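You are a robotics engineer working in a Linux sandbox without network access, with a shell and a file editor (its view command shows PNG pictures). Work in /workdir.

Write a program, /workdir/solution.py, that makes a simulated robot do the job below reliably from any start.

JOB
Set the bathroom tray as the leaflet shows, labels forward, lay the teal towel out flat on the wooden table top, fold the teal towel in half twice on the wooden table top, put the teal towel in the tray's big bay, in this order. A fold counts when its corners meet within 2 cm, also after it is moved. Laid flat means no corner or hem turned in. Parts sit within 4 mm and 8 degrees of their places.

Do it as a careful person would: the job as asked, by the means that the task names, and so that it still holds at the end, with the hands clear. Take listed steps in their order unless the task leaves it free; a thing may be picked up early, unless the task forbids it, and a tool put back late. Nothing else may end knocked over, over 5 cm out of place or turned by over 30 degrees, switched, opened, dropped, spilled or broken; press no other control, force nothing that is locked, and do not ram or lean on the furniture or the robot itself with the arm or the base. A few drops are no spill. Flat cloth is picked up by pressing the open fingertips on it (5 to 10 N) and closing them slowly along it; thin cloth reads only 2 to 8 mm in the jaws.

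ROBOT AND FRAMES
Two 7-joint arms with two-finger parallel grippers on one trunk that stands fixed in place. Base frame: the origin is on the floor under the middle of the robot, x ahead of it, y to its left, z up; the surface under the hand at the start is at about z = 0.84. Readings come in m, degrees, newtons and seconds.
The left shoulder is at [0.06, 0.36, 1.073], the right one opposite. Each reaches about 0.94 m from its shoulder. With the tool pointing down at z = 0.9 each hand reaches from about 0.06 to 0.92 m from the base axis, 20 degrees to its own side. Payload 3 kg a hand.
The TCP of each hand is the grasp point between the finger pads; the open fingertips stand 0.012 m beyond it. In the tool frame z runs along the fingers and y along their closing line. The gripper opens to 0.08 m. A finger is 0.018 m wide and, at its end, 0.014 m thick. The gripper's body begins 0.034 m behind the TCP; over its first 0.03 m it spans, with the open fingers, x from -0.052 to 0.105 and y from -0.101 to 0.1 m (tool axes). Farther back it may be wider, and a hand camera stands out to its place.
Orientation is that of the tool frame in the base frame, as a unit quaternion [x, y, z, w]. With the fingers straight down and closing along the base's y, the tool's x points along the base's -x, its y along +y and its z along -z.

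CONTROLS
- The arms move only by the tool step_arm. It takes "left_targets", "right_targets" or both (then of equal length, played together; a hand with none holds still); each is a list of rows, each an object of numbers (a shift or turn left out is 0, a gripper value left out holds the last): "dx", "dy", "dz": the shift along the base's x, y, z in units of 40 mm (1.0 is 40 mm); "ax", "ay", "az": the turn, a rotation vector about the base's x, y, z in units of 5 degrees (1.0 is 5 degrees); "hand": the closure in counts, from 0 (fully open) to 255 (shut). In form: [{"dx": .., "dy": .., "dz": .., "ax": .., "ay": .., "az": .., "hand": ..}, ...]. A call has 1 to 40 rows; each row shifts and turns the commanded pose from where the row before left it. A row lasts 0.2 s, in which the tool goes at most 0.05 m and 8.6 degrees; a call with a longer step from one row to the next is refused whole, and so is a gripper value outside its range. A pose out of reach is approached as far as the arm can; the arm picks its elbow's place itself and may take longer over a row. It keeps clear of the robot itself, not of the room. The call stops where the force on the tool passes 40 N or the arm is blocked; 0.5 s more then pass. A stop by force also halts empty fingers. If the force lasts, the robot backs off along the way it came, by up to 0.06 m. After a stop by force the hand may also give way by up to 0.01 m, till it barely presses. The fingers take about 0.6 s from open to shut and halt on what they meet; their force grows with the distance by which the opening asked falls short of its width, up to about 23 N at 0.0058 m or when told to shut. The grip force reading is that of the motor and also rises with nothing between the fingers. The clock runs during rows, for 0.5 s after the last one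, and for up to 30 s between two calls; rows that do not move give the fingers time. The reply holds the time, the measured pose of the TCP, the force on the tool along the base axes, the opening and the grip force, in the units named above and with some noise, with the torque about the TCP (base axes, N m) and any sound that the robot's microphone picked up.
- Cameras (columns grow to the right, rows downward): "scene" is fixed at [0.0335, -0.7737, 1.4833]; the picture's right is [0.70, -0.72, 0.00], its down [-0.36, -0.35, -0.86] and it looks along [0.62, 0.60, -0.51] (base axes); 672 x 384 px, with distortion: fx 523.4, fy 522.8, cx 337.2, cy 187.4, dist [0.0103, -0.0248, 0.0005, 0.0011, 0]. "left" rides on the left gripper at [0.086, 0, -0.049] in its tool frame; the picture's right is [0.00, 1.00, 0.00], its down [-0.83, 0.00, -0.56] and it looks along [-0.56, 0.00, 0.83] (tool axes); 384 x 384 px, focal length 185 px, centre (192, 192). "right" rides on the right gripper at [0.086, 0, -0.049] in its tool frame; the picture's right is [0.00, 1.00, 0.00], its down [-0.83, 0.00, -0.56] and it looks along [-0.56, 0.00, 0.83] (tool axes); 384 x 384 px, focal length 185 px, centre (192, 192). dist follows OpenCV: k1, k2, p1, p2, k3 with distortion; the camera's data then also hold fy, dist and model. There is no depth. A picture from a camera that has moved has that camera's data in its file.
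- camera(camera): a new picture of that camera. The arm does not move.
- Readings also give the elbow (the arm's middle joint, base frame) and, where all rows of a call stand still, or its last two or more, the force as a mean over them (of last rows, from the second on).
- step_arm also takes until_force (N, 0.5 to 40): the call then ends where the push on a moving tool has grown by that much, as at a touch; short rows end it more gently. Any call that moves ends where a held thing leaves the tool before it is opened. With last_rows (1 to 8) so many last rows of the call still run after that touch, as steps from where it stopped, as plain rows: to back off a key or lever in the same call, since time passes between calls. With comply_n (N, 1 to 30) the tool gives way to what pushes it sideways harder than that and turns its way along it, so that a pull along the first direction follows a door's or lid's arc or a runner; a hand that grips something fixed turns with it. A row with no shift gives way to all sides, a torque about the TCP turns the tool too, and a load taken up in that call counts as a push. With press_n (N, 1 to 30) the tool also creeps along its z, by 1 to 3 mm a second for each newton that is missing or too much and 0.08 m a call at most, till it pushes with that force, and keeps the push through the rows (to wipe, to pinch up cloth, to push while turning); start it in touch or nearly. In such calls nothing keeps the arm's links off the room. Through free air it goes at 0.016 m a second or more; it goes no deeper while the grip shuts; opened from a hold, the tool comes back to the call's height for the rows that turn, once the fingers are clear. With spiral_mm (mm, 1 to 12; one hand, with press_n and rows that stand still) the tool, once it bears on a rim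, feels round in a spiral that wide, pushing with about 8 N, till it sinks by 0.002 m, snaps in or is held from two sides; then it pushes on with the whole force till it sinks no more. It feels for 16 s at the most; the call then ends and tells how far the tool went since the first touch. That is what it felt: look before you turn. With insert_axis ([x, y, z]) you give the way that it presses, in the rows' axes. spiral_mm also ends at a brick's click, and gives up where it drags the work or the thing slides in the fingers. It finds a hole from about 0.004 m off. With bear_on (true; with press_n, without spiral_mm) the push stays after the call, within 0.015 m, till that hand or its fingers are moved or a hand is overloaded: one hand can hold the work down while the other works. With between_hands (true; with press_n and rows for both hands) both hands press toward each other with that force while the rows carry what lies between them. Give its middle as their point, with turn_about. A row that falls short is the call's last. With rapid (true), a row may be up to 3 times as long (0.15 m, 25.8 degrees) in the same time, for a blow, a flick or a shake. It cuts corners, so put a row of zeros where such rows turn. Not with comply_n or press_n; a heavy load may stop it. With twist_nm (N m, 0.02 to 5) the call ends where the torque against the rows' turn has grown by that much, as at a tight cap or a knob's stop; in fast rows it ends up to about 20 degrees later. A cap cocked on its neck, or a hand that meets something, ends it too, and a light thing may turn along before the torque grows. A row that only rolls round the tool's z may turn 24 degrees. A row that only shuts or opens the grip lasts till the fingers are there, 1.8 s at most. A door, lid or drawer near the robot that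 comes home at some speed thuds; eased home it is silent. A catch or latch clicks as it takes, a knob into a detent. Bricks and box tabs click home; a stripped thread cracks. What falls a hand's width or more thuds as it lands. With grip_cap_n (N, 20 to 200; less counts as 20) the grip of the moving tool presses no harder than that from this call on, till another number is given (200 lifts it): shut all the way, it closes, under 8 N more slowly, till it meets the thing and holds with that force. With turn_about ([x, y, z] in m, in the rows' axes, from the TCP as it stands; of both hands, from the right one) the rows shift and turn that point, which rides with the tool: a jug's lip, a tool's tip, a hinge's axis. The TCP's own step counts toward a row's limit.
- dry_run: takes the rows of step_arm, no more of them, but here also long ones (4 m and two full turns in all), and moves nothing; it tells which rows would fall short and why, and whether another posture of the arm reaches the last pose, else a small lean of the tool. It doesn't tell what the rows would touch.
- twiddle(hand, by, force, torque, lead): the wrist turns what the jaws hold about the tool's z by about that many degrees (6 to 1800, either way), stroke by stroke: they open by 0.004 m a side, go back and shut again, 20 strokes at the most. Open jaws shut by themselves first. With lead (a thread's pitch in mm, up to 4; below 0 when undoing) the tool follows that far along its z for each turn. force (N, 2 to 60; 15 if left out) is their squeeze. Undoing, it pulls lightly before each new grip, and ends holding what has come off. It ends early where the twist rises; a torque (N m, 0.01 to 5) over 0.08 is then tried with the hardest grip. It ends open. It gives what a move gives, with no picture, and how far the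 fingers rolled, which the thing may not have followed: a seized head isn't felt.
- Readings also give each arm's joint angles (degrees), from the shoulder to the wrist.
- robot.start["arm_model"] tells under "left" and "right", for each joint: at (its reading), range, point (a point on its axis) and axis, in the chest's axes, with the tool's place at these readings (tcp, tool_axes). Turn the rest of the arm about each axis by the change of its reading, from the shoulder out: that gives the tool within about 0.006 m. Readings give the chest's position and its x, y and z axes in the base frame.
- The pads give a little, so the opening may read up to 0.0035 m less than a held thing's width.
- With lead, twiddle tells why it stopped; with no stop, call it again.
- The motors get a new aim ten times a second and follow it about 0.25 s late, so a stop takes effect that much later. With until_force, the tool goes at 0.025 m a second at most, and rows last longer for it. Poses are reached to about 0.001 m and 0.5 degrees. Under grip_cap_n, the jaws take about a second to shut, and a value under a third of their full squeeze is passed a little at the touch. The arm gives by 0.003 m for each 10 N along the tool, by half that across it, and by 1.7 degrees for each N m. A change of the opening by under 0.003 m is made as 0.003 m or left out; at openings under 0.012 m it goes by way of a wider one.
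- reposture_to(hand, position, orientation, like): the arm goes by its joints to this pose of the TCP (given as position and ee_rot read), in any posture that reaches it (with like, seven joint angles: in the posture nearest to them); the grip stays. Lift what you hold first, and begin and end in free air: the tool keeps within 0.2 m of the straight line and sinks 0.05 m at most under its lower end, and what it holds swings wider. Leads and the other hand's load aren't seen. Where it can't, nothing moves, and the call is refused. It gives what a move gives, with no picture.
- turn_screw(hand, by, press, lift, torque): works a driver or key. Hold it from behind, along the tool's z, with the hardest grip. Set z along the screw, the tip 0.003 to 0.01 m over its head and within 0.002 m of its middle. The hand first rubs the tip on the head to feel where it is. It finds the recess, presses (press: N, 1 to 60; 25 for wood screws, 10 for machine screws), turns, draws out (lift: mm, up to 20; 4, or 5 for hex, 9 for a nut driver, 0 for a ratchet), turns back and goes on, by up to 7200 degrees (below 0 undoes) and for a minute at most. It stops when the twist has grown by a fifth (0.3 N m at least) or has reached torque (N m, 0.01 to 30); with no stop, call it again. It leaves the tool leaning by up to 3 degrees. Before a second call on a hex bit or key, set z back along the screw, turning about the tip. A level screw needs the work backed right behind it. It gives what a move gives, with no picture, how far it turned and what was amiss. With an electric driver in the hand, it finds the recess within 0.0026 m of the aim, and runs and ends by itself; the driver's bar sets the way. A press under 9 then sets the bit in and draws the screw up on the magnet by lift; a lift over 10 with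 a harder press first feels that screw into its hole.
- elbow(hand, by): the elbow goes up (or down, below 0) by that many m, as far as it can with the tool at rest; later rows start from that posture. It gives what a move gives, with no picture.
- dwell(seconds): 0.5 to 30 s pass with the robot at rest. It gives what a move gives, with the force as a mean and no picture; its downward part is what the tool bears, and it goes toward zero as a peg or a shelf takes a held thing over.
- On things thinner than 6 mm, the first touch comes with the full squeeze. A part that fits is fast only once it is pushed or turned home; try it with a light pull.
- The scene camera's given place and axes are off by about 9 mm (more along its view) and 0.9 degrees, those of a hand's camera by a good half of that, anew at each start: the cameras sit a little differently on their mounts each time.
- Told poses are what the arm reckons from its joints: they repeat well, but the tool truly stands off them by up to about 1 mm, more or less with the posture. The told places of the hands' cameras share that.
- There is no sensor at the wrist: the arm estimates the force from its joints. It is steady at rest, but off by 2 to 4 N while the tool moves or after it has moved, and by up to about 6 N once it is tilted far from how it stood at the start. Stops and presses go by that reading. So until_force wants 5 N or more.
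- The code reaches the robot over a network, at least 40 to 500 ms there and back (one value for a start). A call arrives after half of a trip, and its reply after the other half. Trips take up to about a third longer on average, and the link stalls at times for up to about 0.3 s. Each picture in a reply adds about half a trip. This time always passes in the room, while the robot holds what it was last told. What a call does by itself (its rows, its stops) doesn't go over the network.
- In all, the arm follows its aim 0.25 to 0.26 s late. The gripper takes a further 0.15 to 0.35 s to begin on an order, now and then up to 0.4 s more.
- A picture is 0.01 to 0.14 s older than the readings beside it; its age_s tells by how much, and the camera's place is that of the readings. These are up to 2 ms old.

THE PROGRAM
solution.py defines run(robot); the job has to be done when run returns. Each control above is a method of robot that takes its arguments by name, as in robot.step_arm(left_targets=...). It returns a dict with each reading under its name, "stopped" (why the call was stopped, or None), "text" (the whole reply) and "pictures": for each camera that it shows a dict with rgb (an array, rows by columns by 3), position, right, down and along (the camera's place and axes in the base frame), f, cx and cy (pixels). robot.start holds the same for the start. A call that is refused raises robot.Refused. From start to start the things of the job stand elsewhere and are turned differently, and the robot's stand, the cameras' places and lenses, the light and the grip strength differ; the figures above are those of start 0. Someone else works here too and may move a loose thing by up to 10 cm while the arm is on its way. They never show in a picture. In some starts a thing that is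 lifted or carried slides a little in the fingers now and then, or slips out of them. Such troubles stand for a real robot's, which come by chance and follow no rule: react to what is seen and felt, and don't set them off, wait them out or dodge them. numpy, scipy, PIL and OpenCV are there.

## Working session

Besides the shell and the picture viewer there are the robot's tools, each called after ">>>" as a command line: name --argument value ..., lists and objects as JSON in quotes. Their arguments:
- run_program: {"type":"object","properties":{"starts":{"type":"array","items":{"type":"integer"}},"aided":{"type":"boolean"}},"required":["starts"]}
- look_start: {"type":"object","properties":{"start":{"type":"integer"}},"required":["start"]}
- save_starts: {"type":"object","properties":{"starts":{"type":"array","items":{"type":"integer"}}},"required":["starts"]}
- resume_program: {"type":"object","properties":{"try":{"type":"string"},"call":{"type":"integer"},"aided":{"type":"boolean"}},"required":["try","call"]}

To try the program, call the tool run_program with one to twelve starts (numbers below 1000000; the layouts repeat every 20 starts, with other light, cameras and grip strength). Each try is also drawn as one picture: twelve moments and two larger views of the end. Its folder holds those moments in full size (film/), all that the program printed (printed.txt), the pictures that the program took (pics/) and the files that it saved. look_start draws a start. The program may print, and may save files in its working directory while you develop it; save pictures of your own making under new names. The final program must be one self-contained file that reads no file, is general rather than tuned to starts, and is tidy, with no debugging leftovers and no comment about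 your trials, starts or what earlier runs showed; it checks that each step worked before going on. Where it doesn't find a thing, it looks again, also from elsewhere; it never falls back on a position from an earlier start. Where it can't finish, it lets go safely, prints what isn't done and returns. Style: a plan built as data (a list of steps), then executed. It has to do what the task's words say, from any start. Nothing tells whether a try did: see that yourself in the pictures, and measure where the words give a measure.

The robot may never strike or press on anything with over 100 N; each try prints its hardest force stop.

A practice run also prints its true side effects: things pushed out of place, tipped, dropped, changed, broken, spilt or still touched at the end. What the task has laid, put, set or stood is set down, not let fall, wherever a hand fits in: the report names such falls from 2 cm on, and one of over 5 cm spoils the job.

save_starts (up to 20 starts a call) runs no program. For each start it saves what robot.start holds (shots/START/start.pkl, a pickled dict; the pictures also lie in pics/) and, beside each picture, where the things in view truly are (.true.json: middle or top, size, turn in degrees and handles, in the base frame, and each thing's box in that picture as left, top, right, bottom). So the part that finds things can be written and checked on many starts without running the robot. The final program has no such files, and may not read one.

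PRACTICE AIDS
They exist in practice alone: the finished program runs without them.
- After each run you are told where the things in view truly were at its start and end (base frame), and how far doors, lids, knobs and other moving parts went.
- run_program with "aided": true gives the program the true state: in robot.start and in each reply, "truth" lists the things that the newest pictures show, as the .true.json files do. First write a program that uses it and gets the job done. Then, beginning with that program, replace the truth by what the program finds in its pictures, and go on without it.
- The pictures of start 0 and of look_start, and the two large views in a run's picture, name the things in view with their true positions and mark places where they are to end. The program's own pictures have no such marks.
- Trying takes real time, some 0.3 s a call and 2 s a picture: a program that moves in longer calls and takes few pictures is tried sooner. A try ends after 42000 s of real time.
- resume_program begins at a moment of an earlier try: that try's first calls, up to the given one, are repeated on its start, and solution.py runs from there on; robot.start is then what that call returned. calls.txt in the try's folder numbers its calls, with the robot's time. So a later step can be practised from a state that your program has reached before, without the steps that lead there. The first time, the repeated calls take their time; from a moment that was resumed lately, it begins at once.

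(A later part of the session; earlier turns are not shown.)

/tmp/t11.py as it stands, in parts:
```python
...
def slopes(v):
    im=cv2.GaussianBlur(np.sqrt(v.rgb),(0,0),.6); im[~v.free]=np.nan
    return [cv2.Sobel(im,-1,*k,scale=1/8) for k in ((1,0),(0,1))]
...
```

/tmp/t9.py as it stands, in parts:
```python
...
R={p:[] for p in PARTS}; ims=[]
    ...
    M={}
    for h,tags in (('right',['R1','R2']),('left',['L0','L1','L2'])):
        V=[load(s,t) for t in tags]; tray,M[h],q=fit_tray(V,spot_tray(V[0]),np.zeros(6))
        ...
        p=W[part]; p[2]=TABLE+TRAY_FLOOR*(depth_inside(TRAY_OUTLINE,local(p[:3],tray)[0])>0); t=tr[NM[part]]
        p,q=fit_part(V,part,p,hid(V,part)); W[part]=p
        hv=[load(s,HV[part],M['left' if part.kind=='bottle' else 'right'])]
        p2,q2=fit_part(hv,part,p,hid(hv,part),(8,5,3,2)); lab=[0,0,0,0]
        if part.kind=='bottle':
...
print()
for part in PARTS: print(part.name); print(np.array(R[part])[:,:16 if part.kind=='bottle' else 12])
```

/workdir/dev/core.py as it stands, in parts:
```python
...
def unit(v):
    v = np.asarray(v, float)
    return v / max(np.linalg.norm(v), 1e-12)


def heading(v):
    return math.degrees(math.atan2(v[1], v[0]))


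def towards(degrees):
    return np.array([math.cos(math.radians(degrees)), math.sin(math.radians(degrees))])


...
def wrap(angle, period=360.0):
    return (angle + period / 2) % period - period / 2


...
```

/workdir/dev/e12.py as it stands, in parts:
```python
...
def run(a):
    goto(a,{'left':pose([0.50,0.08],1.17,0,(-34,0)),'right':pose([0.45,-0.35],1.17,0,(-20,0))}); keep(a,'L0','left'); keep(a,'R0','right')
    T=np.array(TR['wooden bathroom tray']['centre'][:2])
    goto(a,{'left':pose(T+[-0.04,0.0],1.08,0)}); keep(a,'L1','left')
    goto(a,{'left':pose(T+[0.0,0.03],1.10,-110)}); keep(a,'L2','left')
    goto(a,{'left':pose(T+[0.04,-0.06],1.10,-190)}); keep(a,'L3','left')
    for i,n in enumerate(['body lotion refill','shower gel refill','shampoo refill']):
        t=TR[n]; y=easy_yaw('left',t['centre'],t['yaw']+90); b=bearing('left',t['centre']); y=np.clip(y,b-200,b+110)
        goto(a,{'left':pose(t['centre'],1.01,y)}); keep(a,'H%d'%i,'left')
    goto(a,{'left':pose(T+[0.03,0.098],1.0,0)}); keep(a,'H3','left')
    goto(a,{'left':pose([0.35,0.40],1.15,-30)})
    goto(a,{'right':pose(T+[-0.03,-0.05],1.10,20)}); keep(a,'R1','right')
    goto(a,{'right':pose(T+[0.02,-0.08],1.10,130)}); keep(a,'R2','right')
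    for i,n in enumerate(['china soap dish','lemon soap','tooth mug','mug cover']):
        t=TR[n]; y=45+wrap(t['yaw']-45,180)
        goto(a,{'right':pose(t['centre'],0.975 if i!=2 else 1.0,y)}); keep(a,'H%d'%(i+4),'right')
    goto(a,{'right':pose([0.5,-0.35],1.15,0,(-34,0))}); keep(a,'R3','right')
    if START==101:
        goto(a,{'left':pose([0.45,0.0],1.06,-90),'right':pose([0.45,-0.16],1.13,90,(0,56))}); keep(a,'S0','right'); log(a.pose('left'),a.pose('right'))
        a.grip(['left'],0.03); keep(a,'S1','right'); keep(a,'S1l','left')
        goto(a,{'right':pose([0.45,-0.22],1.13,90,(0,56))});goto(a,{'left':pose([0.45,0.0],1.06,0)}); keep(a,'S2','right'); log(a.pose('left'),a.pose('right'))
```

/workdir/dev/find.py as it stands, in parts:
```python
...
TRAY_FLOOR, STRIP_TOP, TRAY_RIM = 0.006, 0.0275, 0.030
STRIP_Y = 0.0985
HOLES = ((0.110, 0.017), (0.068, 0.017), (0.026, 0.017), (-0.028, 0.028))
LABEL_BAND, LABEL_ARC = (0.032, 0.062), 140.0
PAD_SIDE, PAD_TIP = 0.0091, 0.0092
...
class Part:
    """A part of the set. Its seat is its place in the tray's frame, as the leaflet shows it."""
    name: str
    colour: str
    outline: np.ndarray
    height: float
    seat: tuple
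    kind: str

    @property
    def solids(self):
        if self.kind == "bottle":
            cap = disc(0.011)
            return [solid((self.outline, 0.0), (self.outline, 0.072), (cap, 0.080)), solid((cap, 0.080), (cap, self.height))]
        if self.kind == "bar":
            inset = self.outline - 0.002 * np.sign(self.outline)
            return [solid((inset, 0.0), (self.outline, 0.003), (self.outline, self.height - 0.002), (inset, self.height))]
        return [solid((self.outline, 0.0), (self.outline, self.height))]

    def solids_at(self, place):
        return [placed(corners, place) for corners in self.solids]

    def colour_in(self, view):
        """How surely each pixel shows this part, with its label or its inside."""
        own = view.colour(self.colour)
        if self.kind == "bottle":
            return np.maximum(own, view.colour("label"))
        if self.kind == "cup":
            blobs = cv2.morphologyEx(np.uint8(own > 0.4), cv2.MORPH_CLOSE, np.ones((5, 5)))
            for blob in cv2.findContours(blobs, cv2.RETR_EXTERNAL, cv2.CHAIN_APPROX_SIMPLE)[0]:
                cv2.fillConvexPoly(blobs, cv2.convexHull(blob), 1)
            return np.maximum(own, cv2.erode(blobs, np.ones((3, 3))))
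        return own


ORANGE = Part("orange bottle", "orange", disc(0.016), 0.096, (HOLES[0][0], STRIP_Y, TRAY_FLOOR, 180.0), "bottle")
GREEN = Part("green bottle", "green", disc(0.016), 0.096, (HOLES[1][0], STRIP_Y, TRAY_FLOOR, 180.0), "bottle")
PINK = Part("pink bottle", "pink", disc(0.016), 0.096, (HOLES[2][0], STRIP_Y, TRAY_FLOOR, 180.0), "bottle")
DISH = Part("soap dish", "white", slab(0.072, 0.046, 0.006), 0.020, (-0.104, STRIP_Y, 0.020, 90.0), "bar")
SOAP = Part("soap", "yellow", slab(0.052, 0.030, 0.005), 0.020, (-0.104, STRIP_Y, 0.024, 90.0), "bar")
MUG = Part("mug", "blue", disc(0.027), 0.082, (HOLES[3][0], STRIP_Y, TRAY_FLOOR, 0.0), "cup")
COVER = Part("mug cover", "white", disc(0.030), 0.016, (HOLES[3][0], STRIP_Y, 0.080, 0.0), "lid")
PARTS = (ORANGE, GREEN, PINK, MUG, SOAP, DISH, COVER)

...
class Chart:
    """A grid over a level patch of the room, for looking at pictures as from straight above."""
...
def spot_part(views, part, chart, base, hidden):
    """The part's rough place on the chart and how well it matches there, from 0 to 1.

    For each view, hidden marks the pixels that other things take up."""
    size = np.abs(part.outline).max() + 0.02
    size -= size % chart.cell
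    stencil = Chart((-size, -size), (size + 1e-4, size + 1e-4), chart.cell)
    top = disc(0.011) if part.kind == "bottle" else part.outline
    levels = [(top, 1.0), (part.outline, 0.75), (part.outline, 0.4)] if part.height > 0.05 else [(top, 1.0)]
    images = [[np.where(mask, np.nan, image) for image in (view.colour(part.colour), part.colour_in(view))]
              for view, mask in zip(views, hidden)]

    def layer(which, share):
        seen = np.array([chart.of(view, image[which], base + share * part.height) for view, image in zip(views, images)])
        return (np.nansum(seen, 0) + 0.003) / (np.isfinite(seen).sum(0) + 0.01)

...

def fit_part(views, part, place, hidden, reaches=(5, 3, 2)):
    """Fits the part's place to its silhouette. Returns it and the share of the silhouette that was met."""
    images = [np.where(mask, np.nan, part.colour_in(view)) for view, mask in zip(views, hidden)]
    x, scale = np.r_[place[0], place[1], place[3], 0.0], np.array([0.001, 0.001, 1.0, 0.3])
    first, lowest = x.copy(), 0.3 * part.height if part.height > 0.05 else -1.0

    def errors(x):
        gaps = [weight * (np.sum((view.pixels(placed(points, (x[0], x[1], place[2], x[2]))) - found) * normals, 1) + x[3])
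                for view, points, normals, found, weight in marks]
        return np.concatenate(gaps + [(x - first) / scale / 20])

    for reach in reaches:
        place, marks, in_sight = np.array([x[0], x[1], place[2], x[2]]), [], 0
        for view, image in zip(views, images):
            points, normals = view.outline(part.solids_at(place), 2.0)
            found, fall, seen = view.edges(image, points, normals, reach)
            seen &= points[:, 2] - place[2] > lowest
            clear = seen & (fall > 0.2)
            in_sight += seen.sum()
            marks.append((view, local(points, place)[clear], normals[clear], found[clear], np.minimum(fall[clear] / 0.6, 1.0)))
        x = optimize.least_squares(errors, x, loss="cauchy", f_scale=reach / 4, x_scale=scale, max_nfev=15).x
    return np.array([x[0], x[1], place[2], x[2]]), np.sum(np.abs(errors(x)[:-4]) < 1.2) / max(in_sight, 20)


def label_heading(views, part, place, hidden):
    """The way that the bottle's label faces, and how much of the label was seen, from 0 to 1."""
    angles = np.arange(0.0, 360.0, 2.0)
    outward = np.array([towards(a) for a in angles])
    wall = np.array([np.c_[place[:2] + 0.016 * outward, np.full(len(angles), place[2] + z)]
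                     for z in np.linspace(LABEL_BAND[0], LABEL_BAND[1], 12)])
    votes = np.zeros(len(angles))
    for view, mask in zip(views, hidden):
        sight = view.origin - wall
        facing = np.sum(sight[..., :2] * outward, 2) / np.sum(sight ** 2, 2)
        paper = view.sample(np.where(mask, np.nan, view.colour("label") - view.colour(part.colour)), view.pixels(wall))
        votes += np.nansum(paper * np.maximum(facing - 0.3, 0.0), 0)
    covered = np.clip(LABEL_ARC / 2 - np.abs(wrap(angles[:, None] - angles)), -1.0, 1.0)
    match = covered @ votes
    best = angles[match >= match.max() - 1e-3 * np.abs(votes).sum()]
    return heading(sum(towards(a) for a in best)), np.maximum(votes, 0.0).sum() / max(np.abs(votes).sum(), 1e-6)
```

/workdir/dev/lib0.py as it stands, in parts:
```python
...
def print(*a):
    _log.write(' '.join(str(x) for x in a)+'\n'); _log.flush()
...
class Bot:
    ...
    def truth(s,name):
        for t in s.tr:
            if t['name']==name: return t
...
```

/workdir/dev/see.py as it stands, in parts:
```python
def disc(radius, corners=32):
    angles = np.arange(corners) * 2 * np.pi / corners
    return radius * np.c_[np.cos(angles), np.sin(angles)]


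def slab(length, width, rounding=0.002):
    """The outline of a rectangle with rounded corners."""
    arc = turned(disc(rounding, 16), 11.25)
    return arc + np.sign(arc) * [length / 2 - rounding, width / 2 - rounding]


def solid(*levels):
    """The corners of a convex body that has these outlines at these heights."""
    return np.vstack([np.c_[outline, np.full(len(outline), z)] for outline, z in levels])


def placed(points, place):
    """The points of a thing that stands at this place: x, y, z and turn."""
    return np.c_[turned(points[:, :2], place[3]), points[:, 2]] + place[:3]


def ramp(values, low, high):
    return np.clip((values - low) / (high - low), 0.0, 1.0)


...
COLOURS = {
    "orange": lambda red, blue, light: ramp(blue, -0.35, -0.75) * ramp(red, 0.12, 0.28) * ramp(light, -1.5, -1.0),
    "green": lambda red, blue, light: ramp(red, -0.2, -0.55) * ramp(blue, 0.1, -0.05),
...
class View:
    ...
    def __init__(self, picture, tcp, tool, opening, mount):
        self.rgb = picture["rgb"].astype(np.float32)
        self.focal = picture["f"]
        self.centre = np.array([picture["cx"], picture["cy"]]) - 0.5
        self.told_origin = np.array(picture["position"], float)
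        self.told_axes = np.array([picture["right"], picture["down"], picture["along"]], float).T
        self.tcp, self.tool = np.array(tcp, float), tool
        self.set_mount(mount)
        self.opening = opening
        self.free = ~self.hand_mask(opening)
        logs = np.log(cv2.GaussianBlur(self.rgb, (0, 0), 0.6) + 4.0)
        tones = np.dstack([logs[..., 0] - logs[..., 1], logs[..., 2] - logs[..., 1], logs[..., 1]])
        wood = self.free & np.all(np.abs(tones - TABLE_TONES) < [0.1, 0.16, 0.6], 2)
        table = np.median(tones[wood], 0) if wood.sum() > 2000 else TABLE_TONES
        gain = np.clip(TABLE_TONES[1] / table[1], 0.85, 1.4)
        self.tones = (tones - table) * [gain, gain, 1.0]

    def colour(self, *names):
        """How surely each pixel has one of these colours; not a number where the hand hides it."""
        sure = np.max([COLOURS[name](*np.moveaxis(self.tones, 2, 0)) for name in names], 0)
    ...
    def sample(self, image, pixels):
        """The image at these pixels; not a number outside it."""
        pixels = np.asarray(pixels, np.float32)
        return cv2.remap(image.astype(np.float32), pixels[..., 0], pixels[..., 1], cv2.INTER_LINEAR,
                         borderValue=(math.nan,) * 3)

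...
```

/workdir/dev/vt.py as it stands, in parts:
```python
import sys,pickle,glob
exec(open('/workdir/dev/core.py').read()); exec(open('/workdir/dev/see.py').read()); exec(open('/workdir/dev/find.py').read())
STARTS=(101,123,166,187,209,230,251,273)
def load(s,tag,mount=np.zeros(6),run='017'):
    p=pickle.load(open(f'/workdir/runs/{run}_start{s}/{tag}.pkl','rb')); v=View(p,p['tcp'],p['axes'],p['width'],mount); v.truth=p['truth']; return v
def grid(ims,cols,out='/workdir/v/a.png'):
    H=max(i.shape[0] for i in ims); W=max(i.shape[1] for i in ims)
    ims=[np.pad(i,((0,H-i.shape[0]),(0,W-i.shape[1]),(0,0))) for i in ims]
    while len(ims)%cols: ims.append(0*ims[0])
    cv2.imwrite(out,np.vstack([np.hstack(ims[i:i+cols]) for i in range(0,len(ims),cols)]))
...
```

View /workdir/v/a.png

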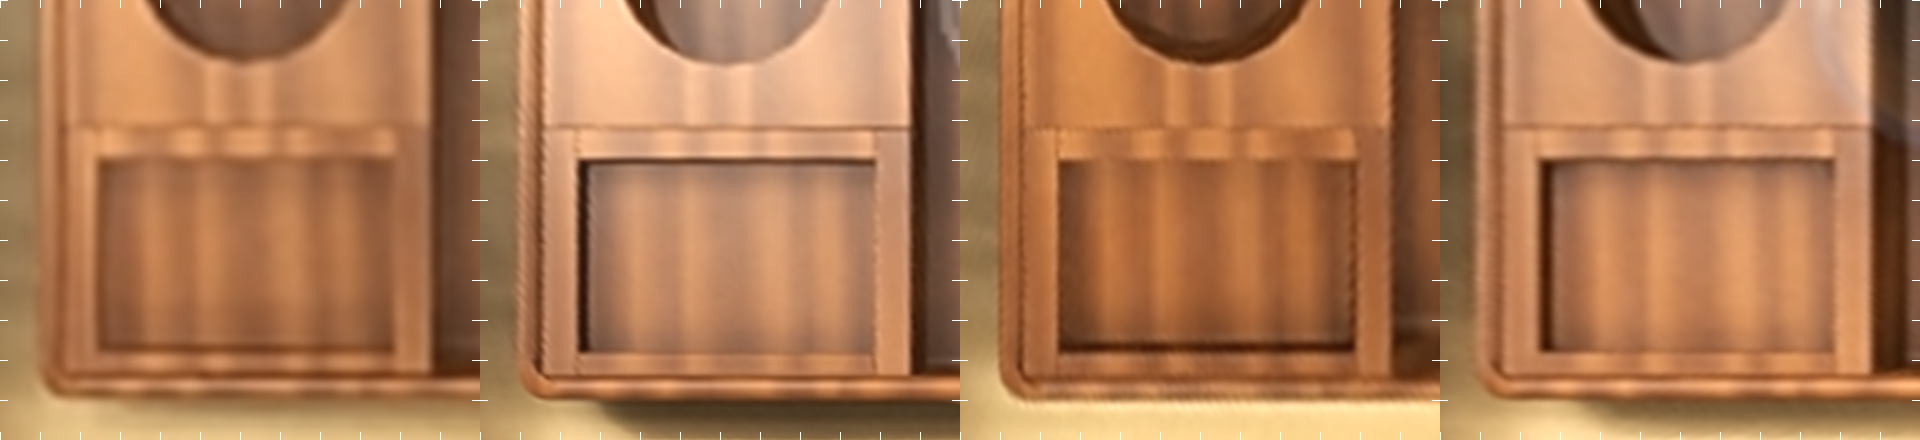

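```bash
cd /workdir
python3 - <<'E'
s=open('dev/find.py').read()
a=s.index('def fit_part('); b=s.index('def label_heading(')
s=s[:a]+'''def edge_scores(view, points, normals):
    """For each candidate set of points, how sharp the picture's edges are across these normals."""
    pixels = view.pixels(points)
    slope = sum(view.sample(view.slopes[k], pixels) * normals[:, k, None] for k in (0, 1))
    return np.nan_to_num(np.sqrt(np.linalg.norm(slope, axis=2) + 0.05), nan=0.4).sum(1)


def fit_part(views, part, place, hidden, window=0.012):
    """Shifts and turns the part to where its edges best meet those of the pictures."""
    place = place.copy()
    for step, count in ((0.001, round(window / 0.001)), (0.0005, 3), (0.0002, 3)):
        ticks = np.arange(-count, count + 1) * step
        shifts = np.array([(dx, dy, 0.0) for dx in ticks for dy in ticks])
        marks = [part.marks(view, place, mask) for view, mask in zip(views, hidden)]
        scores = []
        for turn in np.arange(-3, 4) * step * 2000 if part.kind == "bar" else [0.0]:
            score = sum(edge_scores(view, placed(points - place[:3], (*place[:3], turn)) + shifts[:, None], normals)
                        for view, (points, normals) in zip(views, marks) if len(points)) + np.zeros(len(shifts))
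            score -= 0.02 * np.linalg.norm(shifts, axis=1) + 1e-5 * abs(turn)
            scores.append((score.max(), *shifts[score.argmax()], turn))
        place += max(scores)[1:]
    return place


'''+s[b:]
a=s.index('    @property\n    def solids'); b=s.index('    def colour_in(')
s=s[:a]+'''    @property
    def outline(self):
        return disc(self.size[0] / 2) if self.kind != "bar" else slab(*self.size[:2], 0.007)

    @property
    def height(self):
        return self.size[2]

    def solids(self, place):
        levels = [((self.outline, 0.0), (self.outline, self.height))]
        if self.kind == "bottle":
            levels = [((self.outline, 0.0), (self.outline, 0.071), (CAP, 0.077)), ((CAP, 0.077), (CAP, self.face))]
        return [placed(solid(*level), place) for level in levels]

    def marks(self, view, place, hidden):
        """Points on those of the part's edges that show well in this view, and their normals in the picture."""
        def ring(outline, z):
            return view.outline([placed(solid((outline, z)), place)], 2.5)

        def only(mark, keep):
            return mark[0][keep], mark[1][keep]

        tops = {"bottle": CAP, "cup": disc(0.0232), "bar": slab(self.size[0] - 0.0012, self.size[1] - 0.001, 0.007)}
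        marks = [ring(tops.get(self.kind, self.outline), self.face)]
        if self.kind in ("bottle", "cup"):
            wall = view.outline(self.solids(place), 2.5)
            marks.append(only(wall, (wall[0][:, 2] > place[2] + 0.025) & (wall[0][:, 2] < place[2] + 0.094)))
        for z in LABEL_BAND if self.kind == "bottle" else ():
            arc = ring(self.outline, z)
            marks.append(only(arc, (arc[0] - place[:3])[:, :2] @ unit((view.origin - place[:3])[:2]) > 0.006))
        points, normals = (np.vstack(both) for both in zip(*marks))
        return only((points, normals), view.sample(hidden, view.pixels(points)[None])[0] < 0.5)

'''+s[b:]
s=s.replace('''    """A part of the set. Its seat is its place in the tray's frame, as the leaflet shows it."""
    name: str
    colour: str
    outline: np.ndarray
    height: float
    seat: tuple
    kind: str
''','''    """A part of the set. A bottle's turn is the way that its label faces."""
    name: str
    kind: str
    colour: str
    size: tuple  # length, width and height
    face: float  # the height at which its top edge shows
    grip: float  # the height of the TCP over its foot when it is held
    seat: tuple  # its place in the tray's frame, as the leaflet shows it
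    sink: float  # how deep it goes into its seat
''')
a=s.index('ORANGE = Part('); b=s.index('PARTS = (')
s=s[:a]+'''ORANGE, GREEN, PINK = (
    Part(f"{colour} bottle", "bottle", colour, (0.032, 0.032, 0.096), 0.095, 0.092, (x, STRIP_Y, TRAY_FLOOR, 180.0), 0.0215)
    for colour, (x, _) in zip(("orange", "green", "pink"), HOLES))
DISH = Part("soap dish", "bar", "white", (0.072, 0.046, 0.020), 0.020, 0.022, (-0.1038, STRIP_Y, 0.0225, 90.0), 0.005)
SOAP = Part("soap", "bar", "yellow", (0.052, 0.030, 0.020), 0.0178, 0.022, (-0.1038, STRIP_Y, 0.0265, 90.0), 0.016)
MUG = Part("mug", "cup", "blue", (0.054, 0.054, 0.082), 0.082, 0.076, (HOLES[3][0], STRIP_Y, TRAY_FLOOR, 0.0), 0.0215)
COVER = Part("mug cover", "lid", "white", (0.060, 0.060, 0.016), 0.016, 0.016, (HOLES[3][0], STRIP_Y, 0.076, 0.0), 0.012)
'''+s[b:]
s=s.replace("LABEL_BAND, LABEL_ARC = (0.032, 0.062), 140.0","CAP, LABEL_BAND, LABEL_ARC = disc(0.011), (0.0303, 0.0677), 140.0")
s=s.replace("np.linspace(LABEL_BAND[0], LABEL_BAND[1], 12)","np.linspace(LABEL_BAND[0] + 0.004, LABEL_BAND[1] - 0.004, 12)")
s=s.replace("top = disc(0.011) if","top = CAP if")
open('dev/find.py','w').write(s)
s=open('dev/see.py').read()
s=s.replace('''"orange": lambda red, blue, light: ramp(blue, -0.35, -0.75) * ramp(red, 0.12, 0.28) * ramp(light, -1.5, -1.0),''','''"orange": lambda red, blue, light: ramp(red, 0.08, 0.18) * np.maximum(
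        ramp(blue, -0.35, -0.75) * ramp(light, -1.5, -1.0), ramp(blue, 0.05, -0.05) * ramp(light, -0.3, -0.1)),''')
s=s.replace('''[gain, gain, 1.0]
''','''[gain, gain, 1.0]
        smooth = np.where(self.free[..., None], cv2.GaussianBlur(np.sqrt(self.rgb), (0, 0), 0.6), np.float32("nan"))
        self.slopes = [cv2.Sobel(smooth, -1, *order, scale=1 / 8) for order in ((1, 0), (0, 1))]
''')
open('dev/see.py','w').write(s)
s=open('/tmp/t9.py').read()
s=s.replace("solids_at","solids").replace("p,q=fit_part(V,part,p,hid(V,part))","q=0; p=fit_part(V,part,p,hid(V,part))").replace("p2,q2=fit_part(hv,part,p,hid(hv,part),(8,5,3,2))","p3,q2=spot_part(hv,part,Chart(p[:2]-.12,p[:2]+.12,.002),p[2],hid(hv,part)); p2=fit_part(hv,part,p3,hid(hv,part))")
s=s.replace("['L0','L1','L2']","['L0','L1','L2','L3']").replace("print(np.array(R[part])[:,:16 if part.kind=='bottle' else 12])","A=np.array(R[part])[:,:16 if part.kind=='bottle' else 12]; print(A.min(0)); print(A.max(0))")
open('/tmp/t9.py','w').write(s)
E
python3 /tmp/t9.py
```

```text
101 2.3s 123 2.3s 166 2.3s 187 2.3s 209 2.3s 230 2.7s 251 2.8s 273 2.7s 
orange bottle
[ -4.6  -0.4   0.0   5.8  -1.6  -1.1   0.0   0.0  -0.9  -1.8   0.0   6.7  -5.0   0.0 -16.0  10.0]
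[  1.7   6.7   0.0   8.7   0.4   1.6   0.0   0.0   1.1   1.5   0.0   8.6  19.0   8.2   4.0  10.0]
green bottle
[-1.9 -2.1  0.0  7.1 -1.4 -1.8  0.0  0.0 -1.7 -1.6  0.0  7.2 -5.0  1.1 -4.0  9.7]
[  1.7   3.6   0.0   9.0   1.3   2.0   0.0   0.0   0.6   2.2   0.0   9.6   1.0   8.1   2.0  10.0]
pink bottle
[-2.6 -1.4  0.0  6.7 -1.9 -1.3  0.0  0.0 -2.0 -1.6  0.0  6.1 -7.0  0.2 -4.0 10.0]
[  1.7   5.7   0.0   9.5   0.9   1.7   0.0   0.0   1.4   1.3   0.0   9.6  10.0  10.0   3.0  10.0]
mug
[-0.9 -2.4  0.0  4.7 -1.3 -1.3  0.0  0.0 -1.3  0.3  0.0  9.1]
[ 2.4  1.7  0.0  9.5  1.3  1.9  0.0  0.0  1.3  1.5  0.0  9.7]
soap
[-0.7 -0.0 -5.0  6.3 -0.7 -0.6 -1.4  0.0 -1.7 -1.2 -1.6  7.7]
[ 2.3  8.3  8.0  8.5  1.2  2.8  1.0  0.0  0.4  1.5  0.4  8.9]
soap dish
[-1.6 -2.1 -3.0  7.0 -1.6 -0.9 -0.4  0.0 -1.2 -0.2 -0.4  8.1]
[ 1.3  2.7  0.0  8.9  1.0  2.0  0.6  0.0  0.6  1.4  0.0  9.2]
mug cover
[-1.6 -2.1  0.0  7.4 -1.6 -1.3  0.0  0.0 -1.5 -0.3  0.0  8.9]
[ 1.3  3.0  0.0  9.0  1.0  1.7  0.0  0.0  0.1  1.1  0.0  9.3]
```

```bash
cd /workdir && cat > /tmp/t14.py <<'E'
exec(open('/workdir/dev/vt.py').read())
NM=dict(zip(PARTS,['shampoo refill','shower gel refill','body lotion refill'])); HV=dict(zip(PARTS,['H2','H1','H0']))
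M=pickle.load(open('/tmp/M2.pkl','rb')); ims=[]
for s in STARTS:
  for part in PARTS[:3]:
    v=load(s,HV[part],M[s,'left'][0]); t=v.truth[NM[part]]; p=np.r_[t['centre'][:2],t['foot_top_z'][0],t['yaw']-90]; no=[np.zeros((384,384),bool)]
    p=fit_part([v],part,p,no,.004); A=np.radians(p[3]+np.arange(-110,110,1.))
    W=np.array([np.c_[p[0]+.016*np.cos(A),p[1]+.016*np.sin(A),np.full(len(A),p[2]+z)] for z in np.arange(.074,.02,-.0007)])
    q=v.pixels(W); im=np.nan_to_num(v.sample(v.rgb,q))[...,::-1].astype(np.uint8).copy()
    e=np.nan_to_num(v.sample(v.colour('label')-v.colour(part.colour),q)); e=np.dstack([(e*127+128).astype(np.uint8)]*3)
    for i in (im,e): i[:6,40]=i[:6,180]=i[-6:,40]=i[-6:,180]=(0,0,255)
    cv2.putText(im,'%d'%wrap(label_heading([v],part,p,no)[0]-p[3]),(90,75),0,.5,(0,255,255)); ims+=[im,e]
grid(ims,6)
E
python3 /tmp/t14.py
```

```text
(no output)
```

View /workdir/v/a.png

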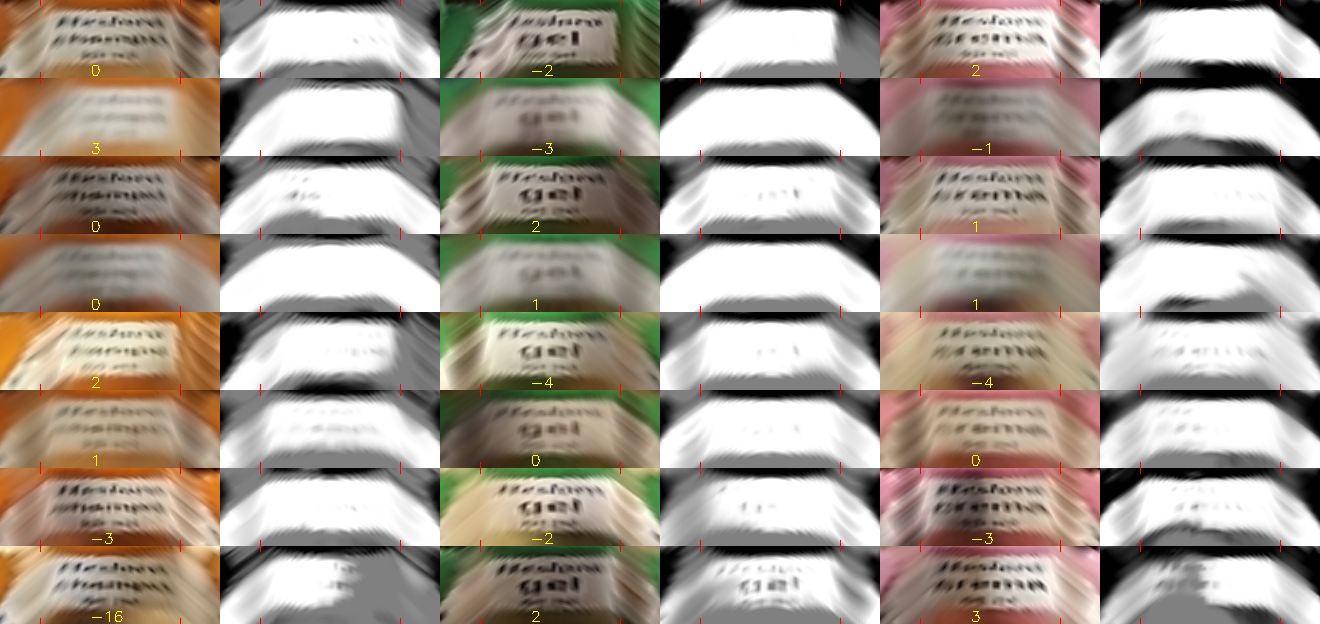

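```bash
cd /workdir && python3 - <<'E'
s=open('dev/find.py').read()
b=s.index('def label_heading(')
s=s[:b]+'''def label_heading(views, part, place, hidden):
    """The way that the bottle's label faces, and whether one of its upright edges was seen well."""
    angles = np.arange(360.0)
    outward = np.array([towards(a) for a in angles])
    wall = np.array([np.c_[place[:2] + 0.016 * outward, np.full(360, place[2] + z)]
                     for z in np.linspace(LABEL_BAND[0] + 0.004, LABEL_BAND[1] - 0.005, 12)])
    votes, steps, weights = np.zeros((3, 360))
    for view, mask in zip(views, hidden):
        sight = view.origin - wall[6]
        facing = np.sum(sight[:, :2] * outward, 1) / np.linalg.norm(sight, axis=1)
        weight = np.maximum(facing - 0.2, 0.0) / np.linalg.norm(sight, axis=1)
        tint = view.tones[..., :2] @ BOTTLE_TINTS[part.colour]
        tint = view.sample(np.where(mask | ~view.free, np.nan, tint), view.pixels(wall))
        weight *= np.isfinite(tint).sum(0) >= 8
        tint = np.clip(np.nansum(tint, 0) / np.maximum(np.isfinite(tint).sum(0), 1), -0.2, 1.2)
        votes += weight * np.clip(0.35 - tint, -0.35, 0.35)
        weight = np.minimum(np.roll(weight, 10), np.roll(weight, -10))
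        steps += weight * sum(np.roll(tint, -k) - np.roll(tint, k) for k in range(1, 11)) / 10
        weights += weight
    match = np.sign(LABEL_HALF_ARC - np.abs(wrap(angles[:, None] - angles))) @ votes
    sharp = np.roll(steps, -LABEL_HALF_ARC) - np.roll(steps, LABEL_HALF_ARC)
    best = int(np.argmax(ndimage.gaussian_filter1d(sharp + 0.02 * match, 2.0, mode="wrap")))
    return float(best), sharp[best] > 0.3
'''
s=s.replace("CAP, LABEL_BAND, LABEL_ARC = disc(0.011), (0.0303, 0.0677), 140.0","CAP, LABEL_BAND, LABEL_HALF_ARC = disc(0.011), (0.0303, 0.0677), 68\nBOTTLE_TINTS = {\"orange\": (0.6, -1.0), \"green\": (-1.2, -0.4), \"pink\": (1.8, 0.8)}")
open('dev/find.py','w').write(s)
E
cat > /tmp/t15.py <<'E'
exec(open('/workdir/dev/vt.py').read())
NM=dict(zip(PARTS,['shampoo refill','shower gel refill','body lotion refill','tooth mug']))
M=pickle.load(open('/tmp/M2.pkl','rb')); R=[]
for s in STARTS:
  V=[load(s,t,M[s,'left'][0]) for t in ('L0','L1','L2','L3','H0','H1','H2','H3')]+[load(s,t,M[s,'right'][0]) for t in ('H4','H6')]; tr=load(s,'R3').truth
  W={p:np.r_[tr[n]['centre'][:2],tr[n]['foot_top_z'][0],tr[n]['yaw']-90] for p,n in NM.items()}; o=''
  for part in PARTS[:3]:
    p=W[part]; H=[v.mask(*[c for k,q in W.items() if np.linalg.norm(q[:2]-v.origin[:2])<np.linalg.norm(p[:2]-v.origin[:2]) for c in k.solids(q)]) for v in V]
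    q=fit_part(V[:4],part,p,H[:4],.004); a,ok=label_heading(V[:4],part,q,H[:4]); o+=' | all %4d%s'%(wrap(a-p[3]),'*' if ok else ' ')
    for v,h in zip(V[4:],H[4:]):
        if np.all(np.abs(v.pixels(p[:3]+[0,0,.05])-[192,130])<[150,100]):
            q=fit_part([v],part,p,[h],.004); a,ok=label_heading([v],part,q,[h]); R.append((wrap(heading(v.origin-p[:3])-p[3]),wrap(a-p[3]),ok,part.colour[0]))
  print(s,o)
print(' '.join('%d:%d%s%s'%(a,b,d,'*' if c else '') for a,b,c,d in sorted(R)))
E
python3 /tmp/t15.py
```

```text
101  | all  -43  | all    9  | all    2*
123  | all  -26  | all   -3  | all    3*
166  | all    0* | all    2* | all    0 
187  | all   -7* | all  -40  | all    0*
209  | all  -13  | all    0* | all    0*
230  | all    4* | all  -10* | all    3*
251  | all   -3* | all    2* | all    1*
273  | all    0* | all    0* | all    4*
-170:-36o -166:-49o -162:-47p -158:-36o -157:-40p -141:-20g -136:-26g -131:-12o -129:7p -126:17p -120:-6g -112:150g -112:-5g* -102:-8g* -101:-5g* -93:0o* -75:0o* -74:4p* -73:71o -72:3p -71:-2g* -71:-4g* -66:0p* -64:3p* -63:-1g* -53:1p* -36:1o* -35:2p* -32:-3o* -31:2o* -13:-2o -3:-10g -3:-12p -3:-11o -3:-43p -2:-10p -2:-11g -2:-12p -2:-2p -2:-11g 0:-6o 0:-5p 0:-4o 0:-5g 0:-8o 1:-6g 1:-5p 1:-8p 1:-7o 1:-4g 2:-5g 2:-6o 2:60p 3:-7p 4:5g 5:4p 10:10g 10:10g 11:-9p 16:10o 18:8o 23:-6g 46:-2p* 46:-2o* 55:-2g* 77:3g* 83:0g* 86:2g* 88:3g* 99:3g* 104:171g 110:1p* 118:2o 126:13g 129:-43p 133:150o 150:-105g 153:66p 163:-56o 168:-74g 176:-66g 176:-47o
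```

```bash
cd /workdir && python3 - <<'E'
s=open('dev/find.py').read()
a=s.index('        tint = view.tones'); 
s=s[:a]+'''        layers = np.dstack([view.colour("label") - view.colour(part.colour), view.tones[..., :2] @ BOTTLE_TINTS[part.colour]])
        band = view.sample(np.where(mask[..., None], np.nan, layers), view.pixels(wall))
        seen = np.isfinite(band).all(2)
        paper, tint = (np.where(seen[..., None], band, 0.0).sum(0) / np.maximum(seen.sum(0), 1)[:, None]).T
        weight *= seen.sum(0) >= 8
        votes += weight * (paper - 0.15)
        weight = np.minimum(np.roll(weight, 10), np.roll(weight, -10))
        steps += weight * sum(np.roll(tint, -k) - np.roll(tint, k) for k in range(1, 11)) / 10
    match = np.sign(LABEL_HALF_ARC - np.abs(wrap(angles[:, None] - angles))) @ votes
    rough = heading(outward[match >= match.max() - 0.02 * np.abs(votes).sum()].sum(0))
    sharp = ndimage.gaussian_filter1d(np.roll(steps, -LABEL_HALF_ARC) - np.roll(steps, LABEL_HALF_ARC), 2.0, mode="wrap")
    sharp[np.abs(wrap(angles - rough)) > 25] = 0.0
    return (angles[sharp.argmax()], True) if sharp.max() > 0.25 else (rough, False)
'''
s=s.replace("votes, steps, weights = np.zeros((3, 360))","votes, steps = np.zeros((2, 360))")
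open('dev/find.py','w').write(s)
E
python3 /tmp/t15.py
```

```text
101  | all  -10  | all    0  | all    3*
123  | all    2  | all   -5  | all    2*
166  | all   -2* | all    3* | all  -24 
187  | all  -10* | all   -3  | all   -1*
209  | all   22  | all    0* | all    0*
230  | all    5* | all  -10* | all    4*
251  | all   -3* | all    3* | all    2*
273  | all    0* | all    0* | all    1*
-170:9o -166:11o -162:17p -158:18o -157:17p -141:86g -136:38g -131:46o -129:51p -126:52p -120:1g -112:1g -112:-6g* -102:-10g* -101:-4g* -93:-2o* -75:0o* -74:2p* -73:-120o -72:3p -71:-3g* -71:-4g* -66:-1p* -64:2p* -63:-1g* -53:1p* -36:1o* -35:1p* -32:-4o* -31:1o* -13:-20o -3:-2g -3:-3p -3:-3o -3:125p -2:-3p -2:-4g -2:-3p -2:-4p -2:-3g 0:0o 0:1p 0:0o 0:0g 0:0o 1:1g 1:1p 1:1p 1:1o 1:0g 2:2g 2:-45o 2:54p 3:2p 4:3g 5:6p 10:7g 10:4g 11:12p 16:15o 18:17o 23:19g 46:-2p* 46:0o* 55:-2g* 77:3g* 83:0g* 86:2g* 88:4g* 99:3g* 104:-77g 110:3p* 118:-57o 126:-53g 129:-51p 133:-41o 150:-33g 153:-125p 163:-17o 168:-15g 176:-4g 176:-4o
```

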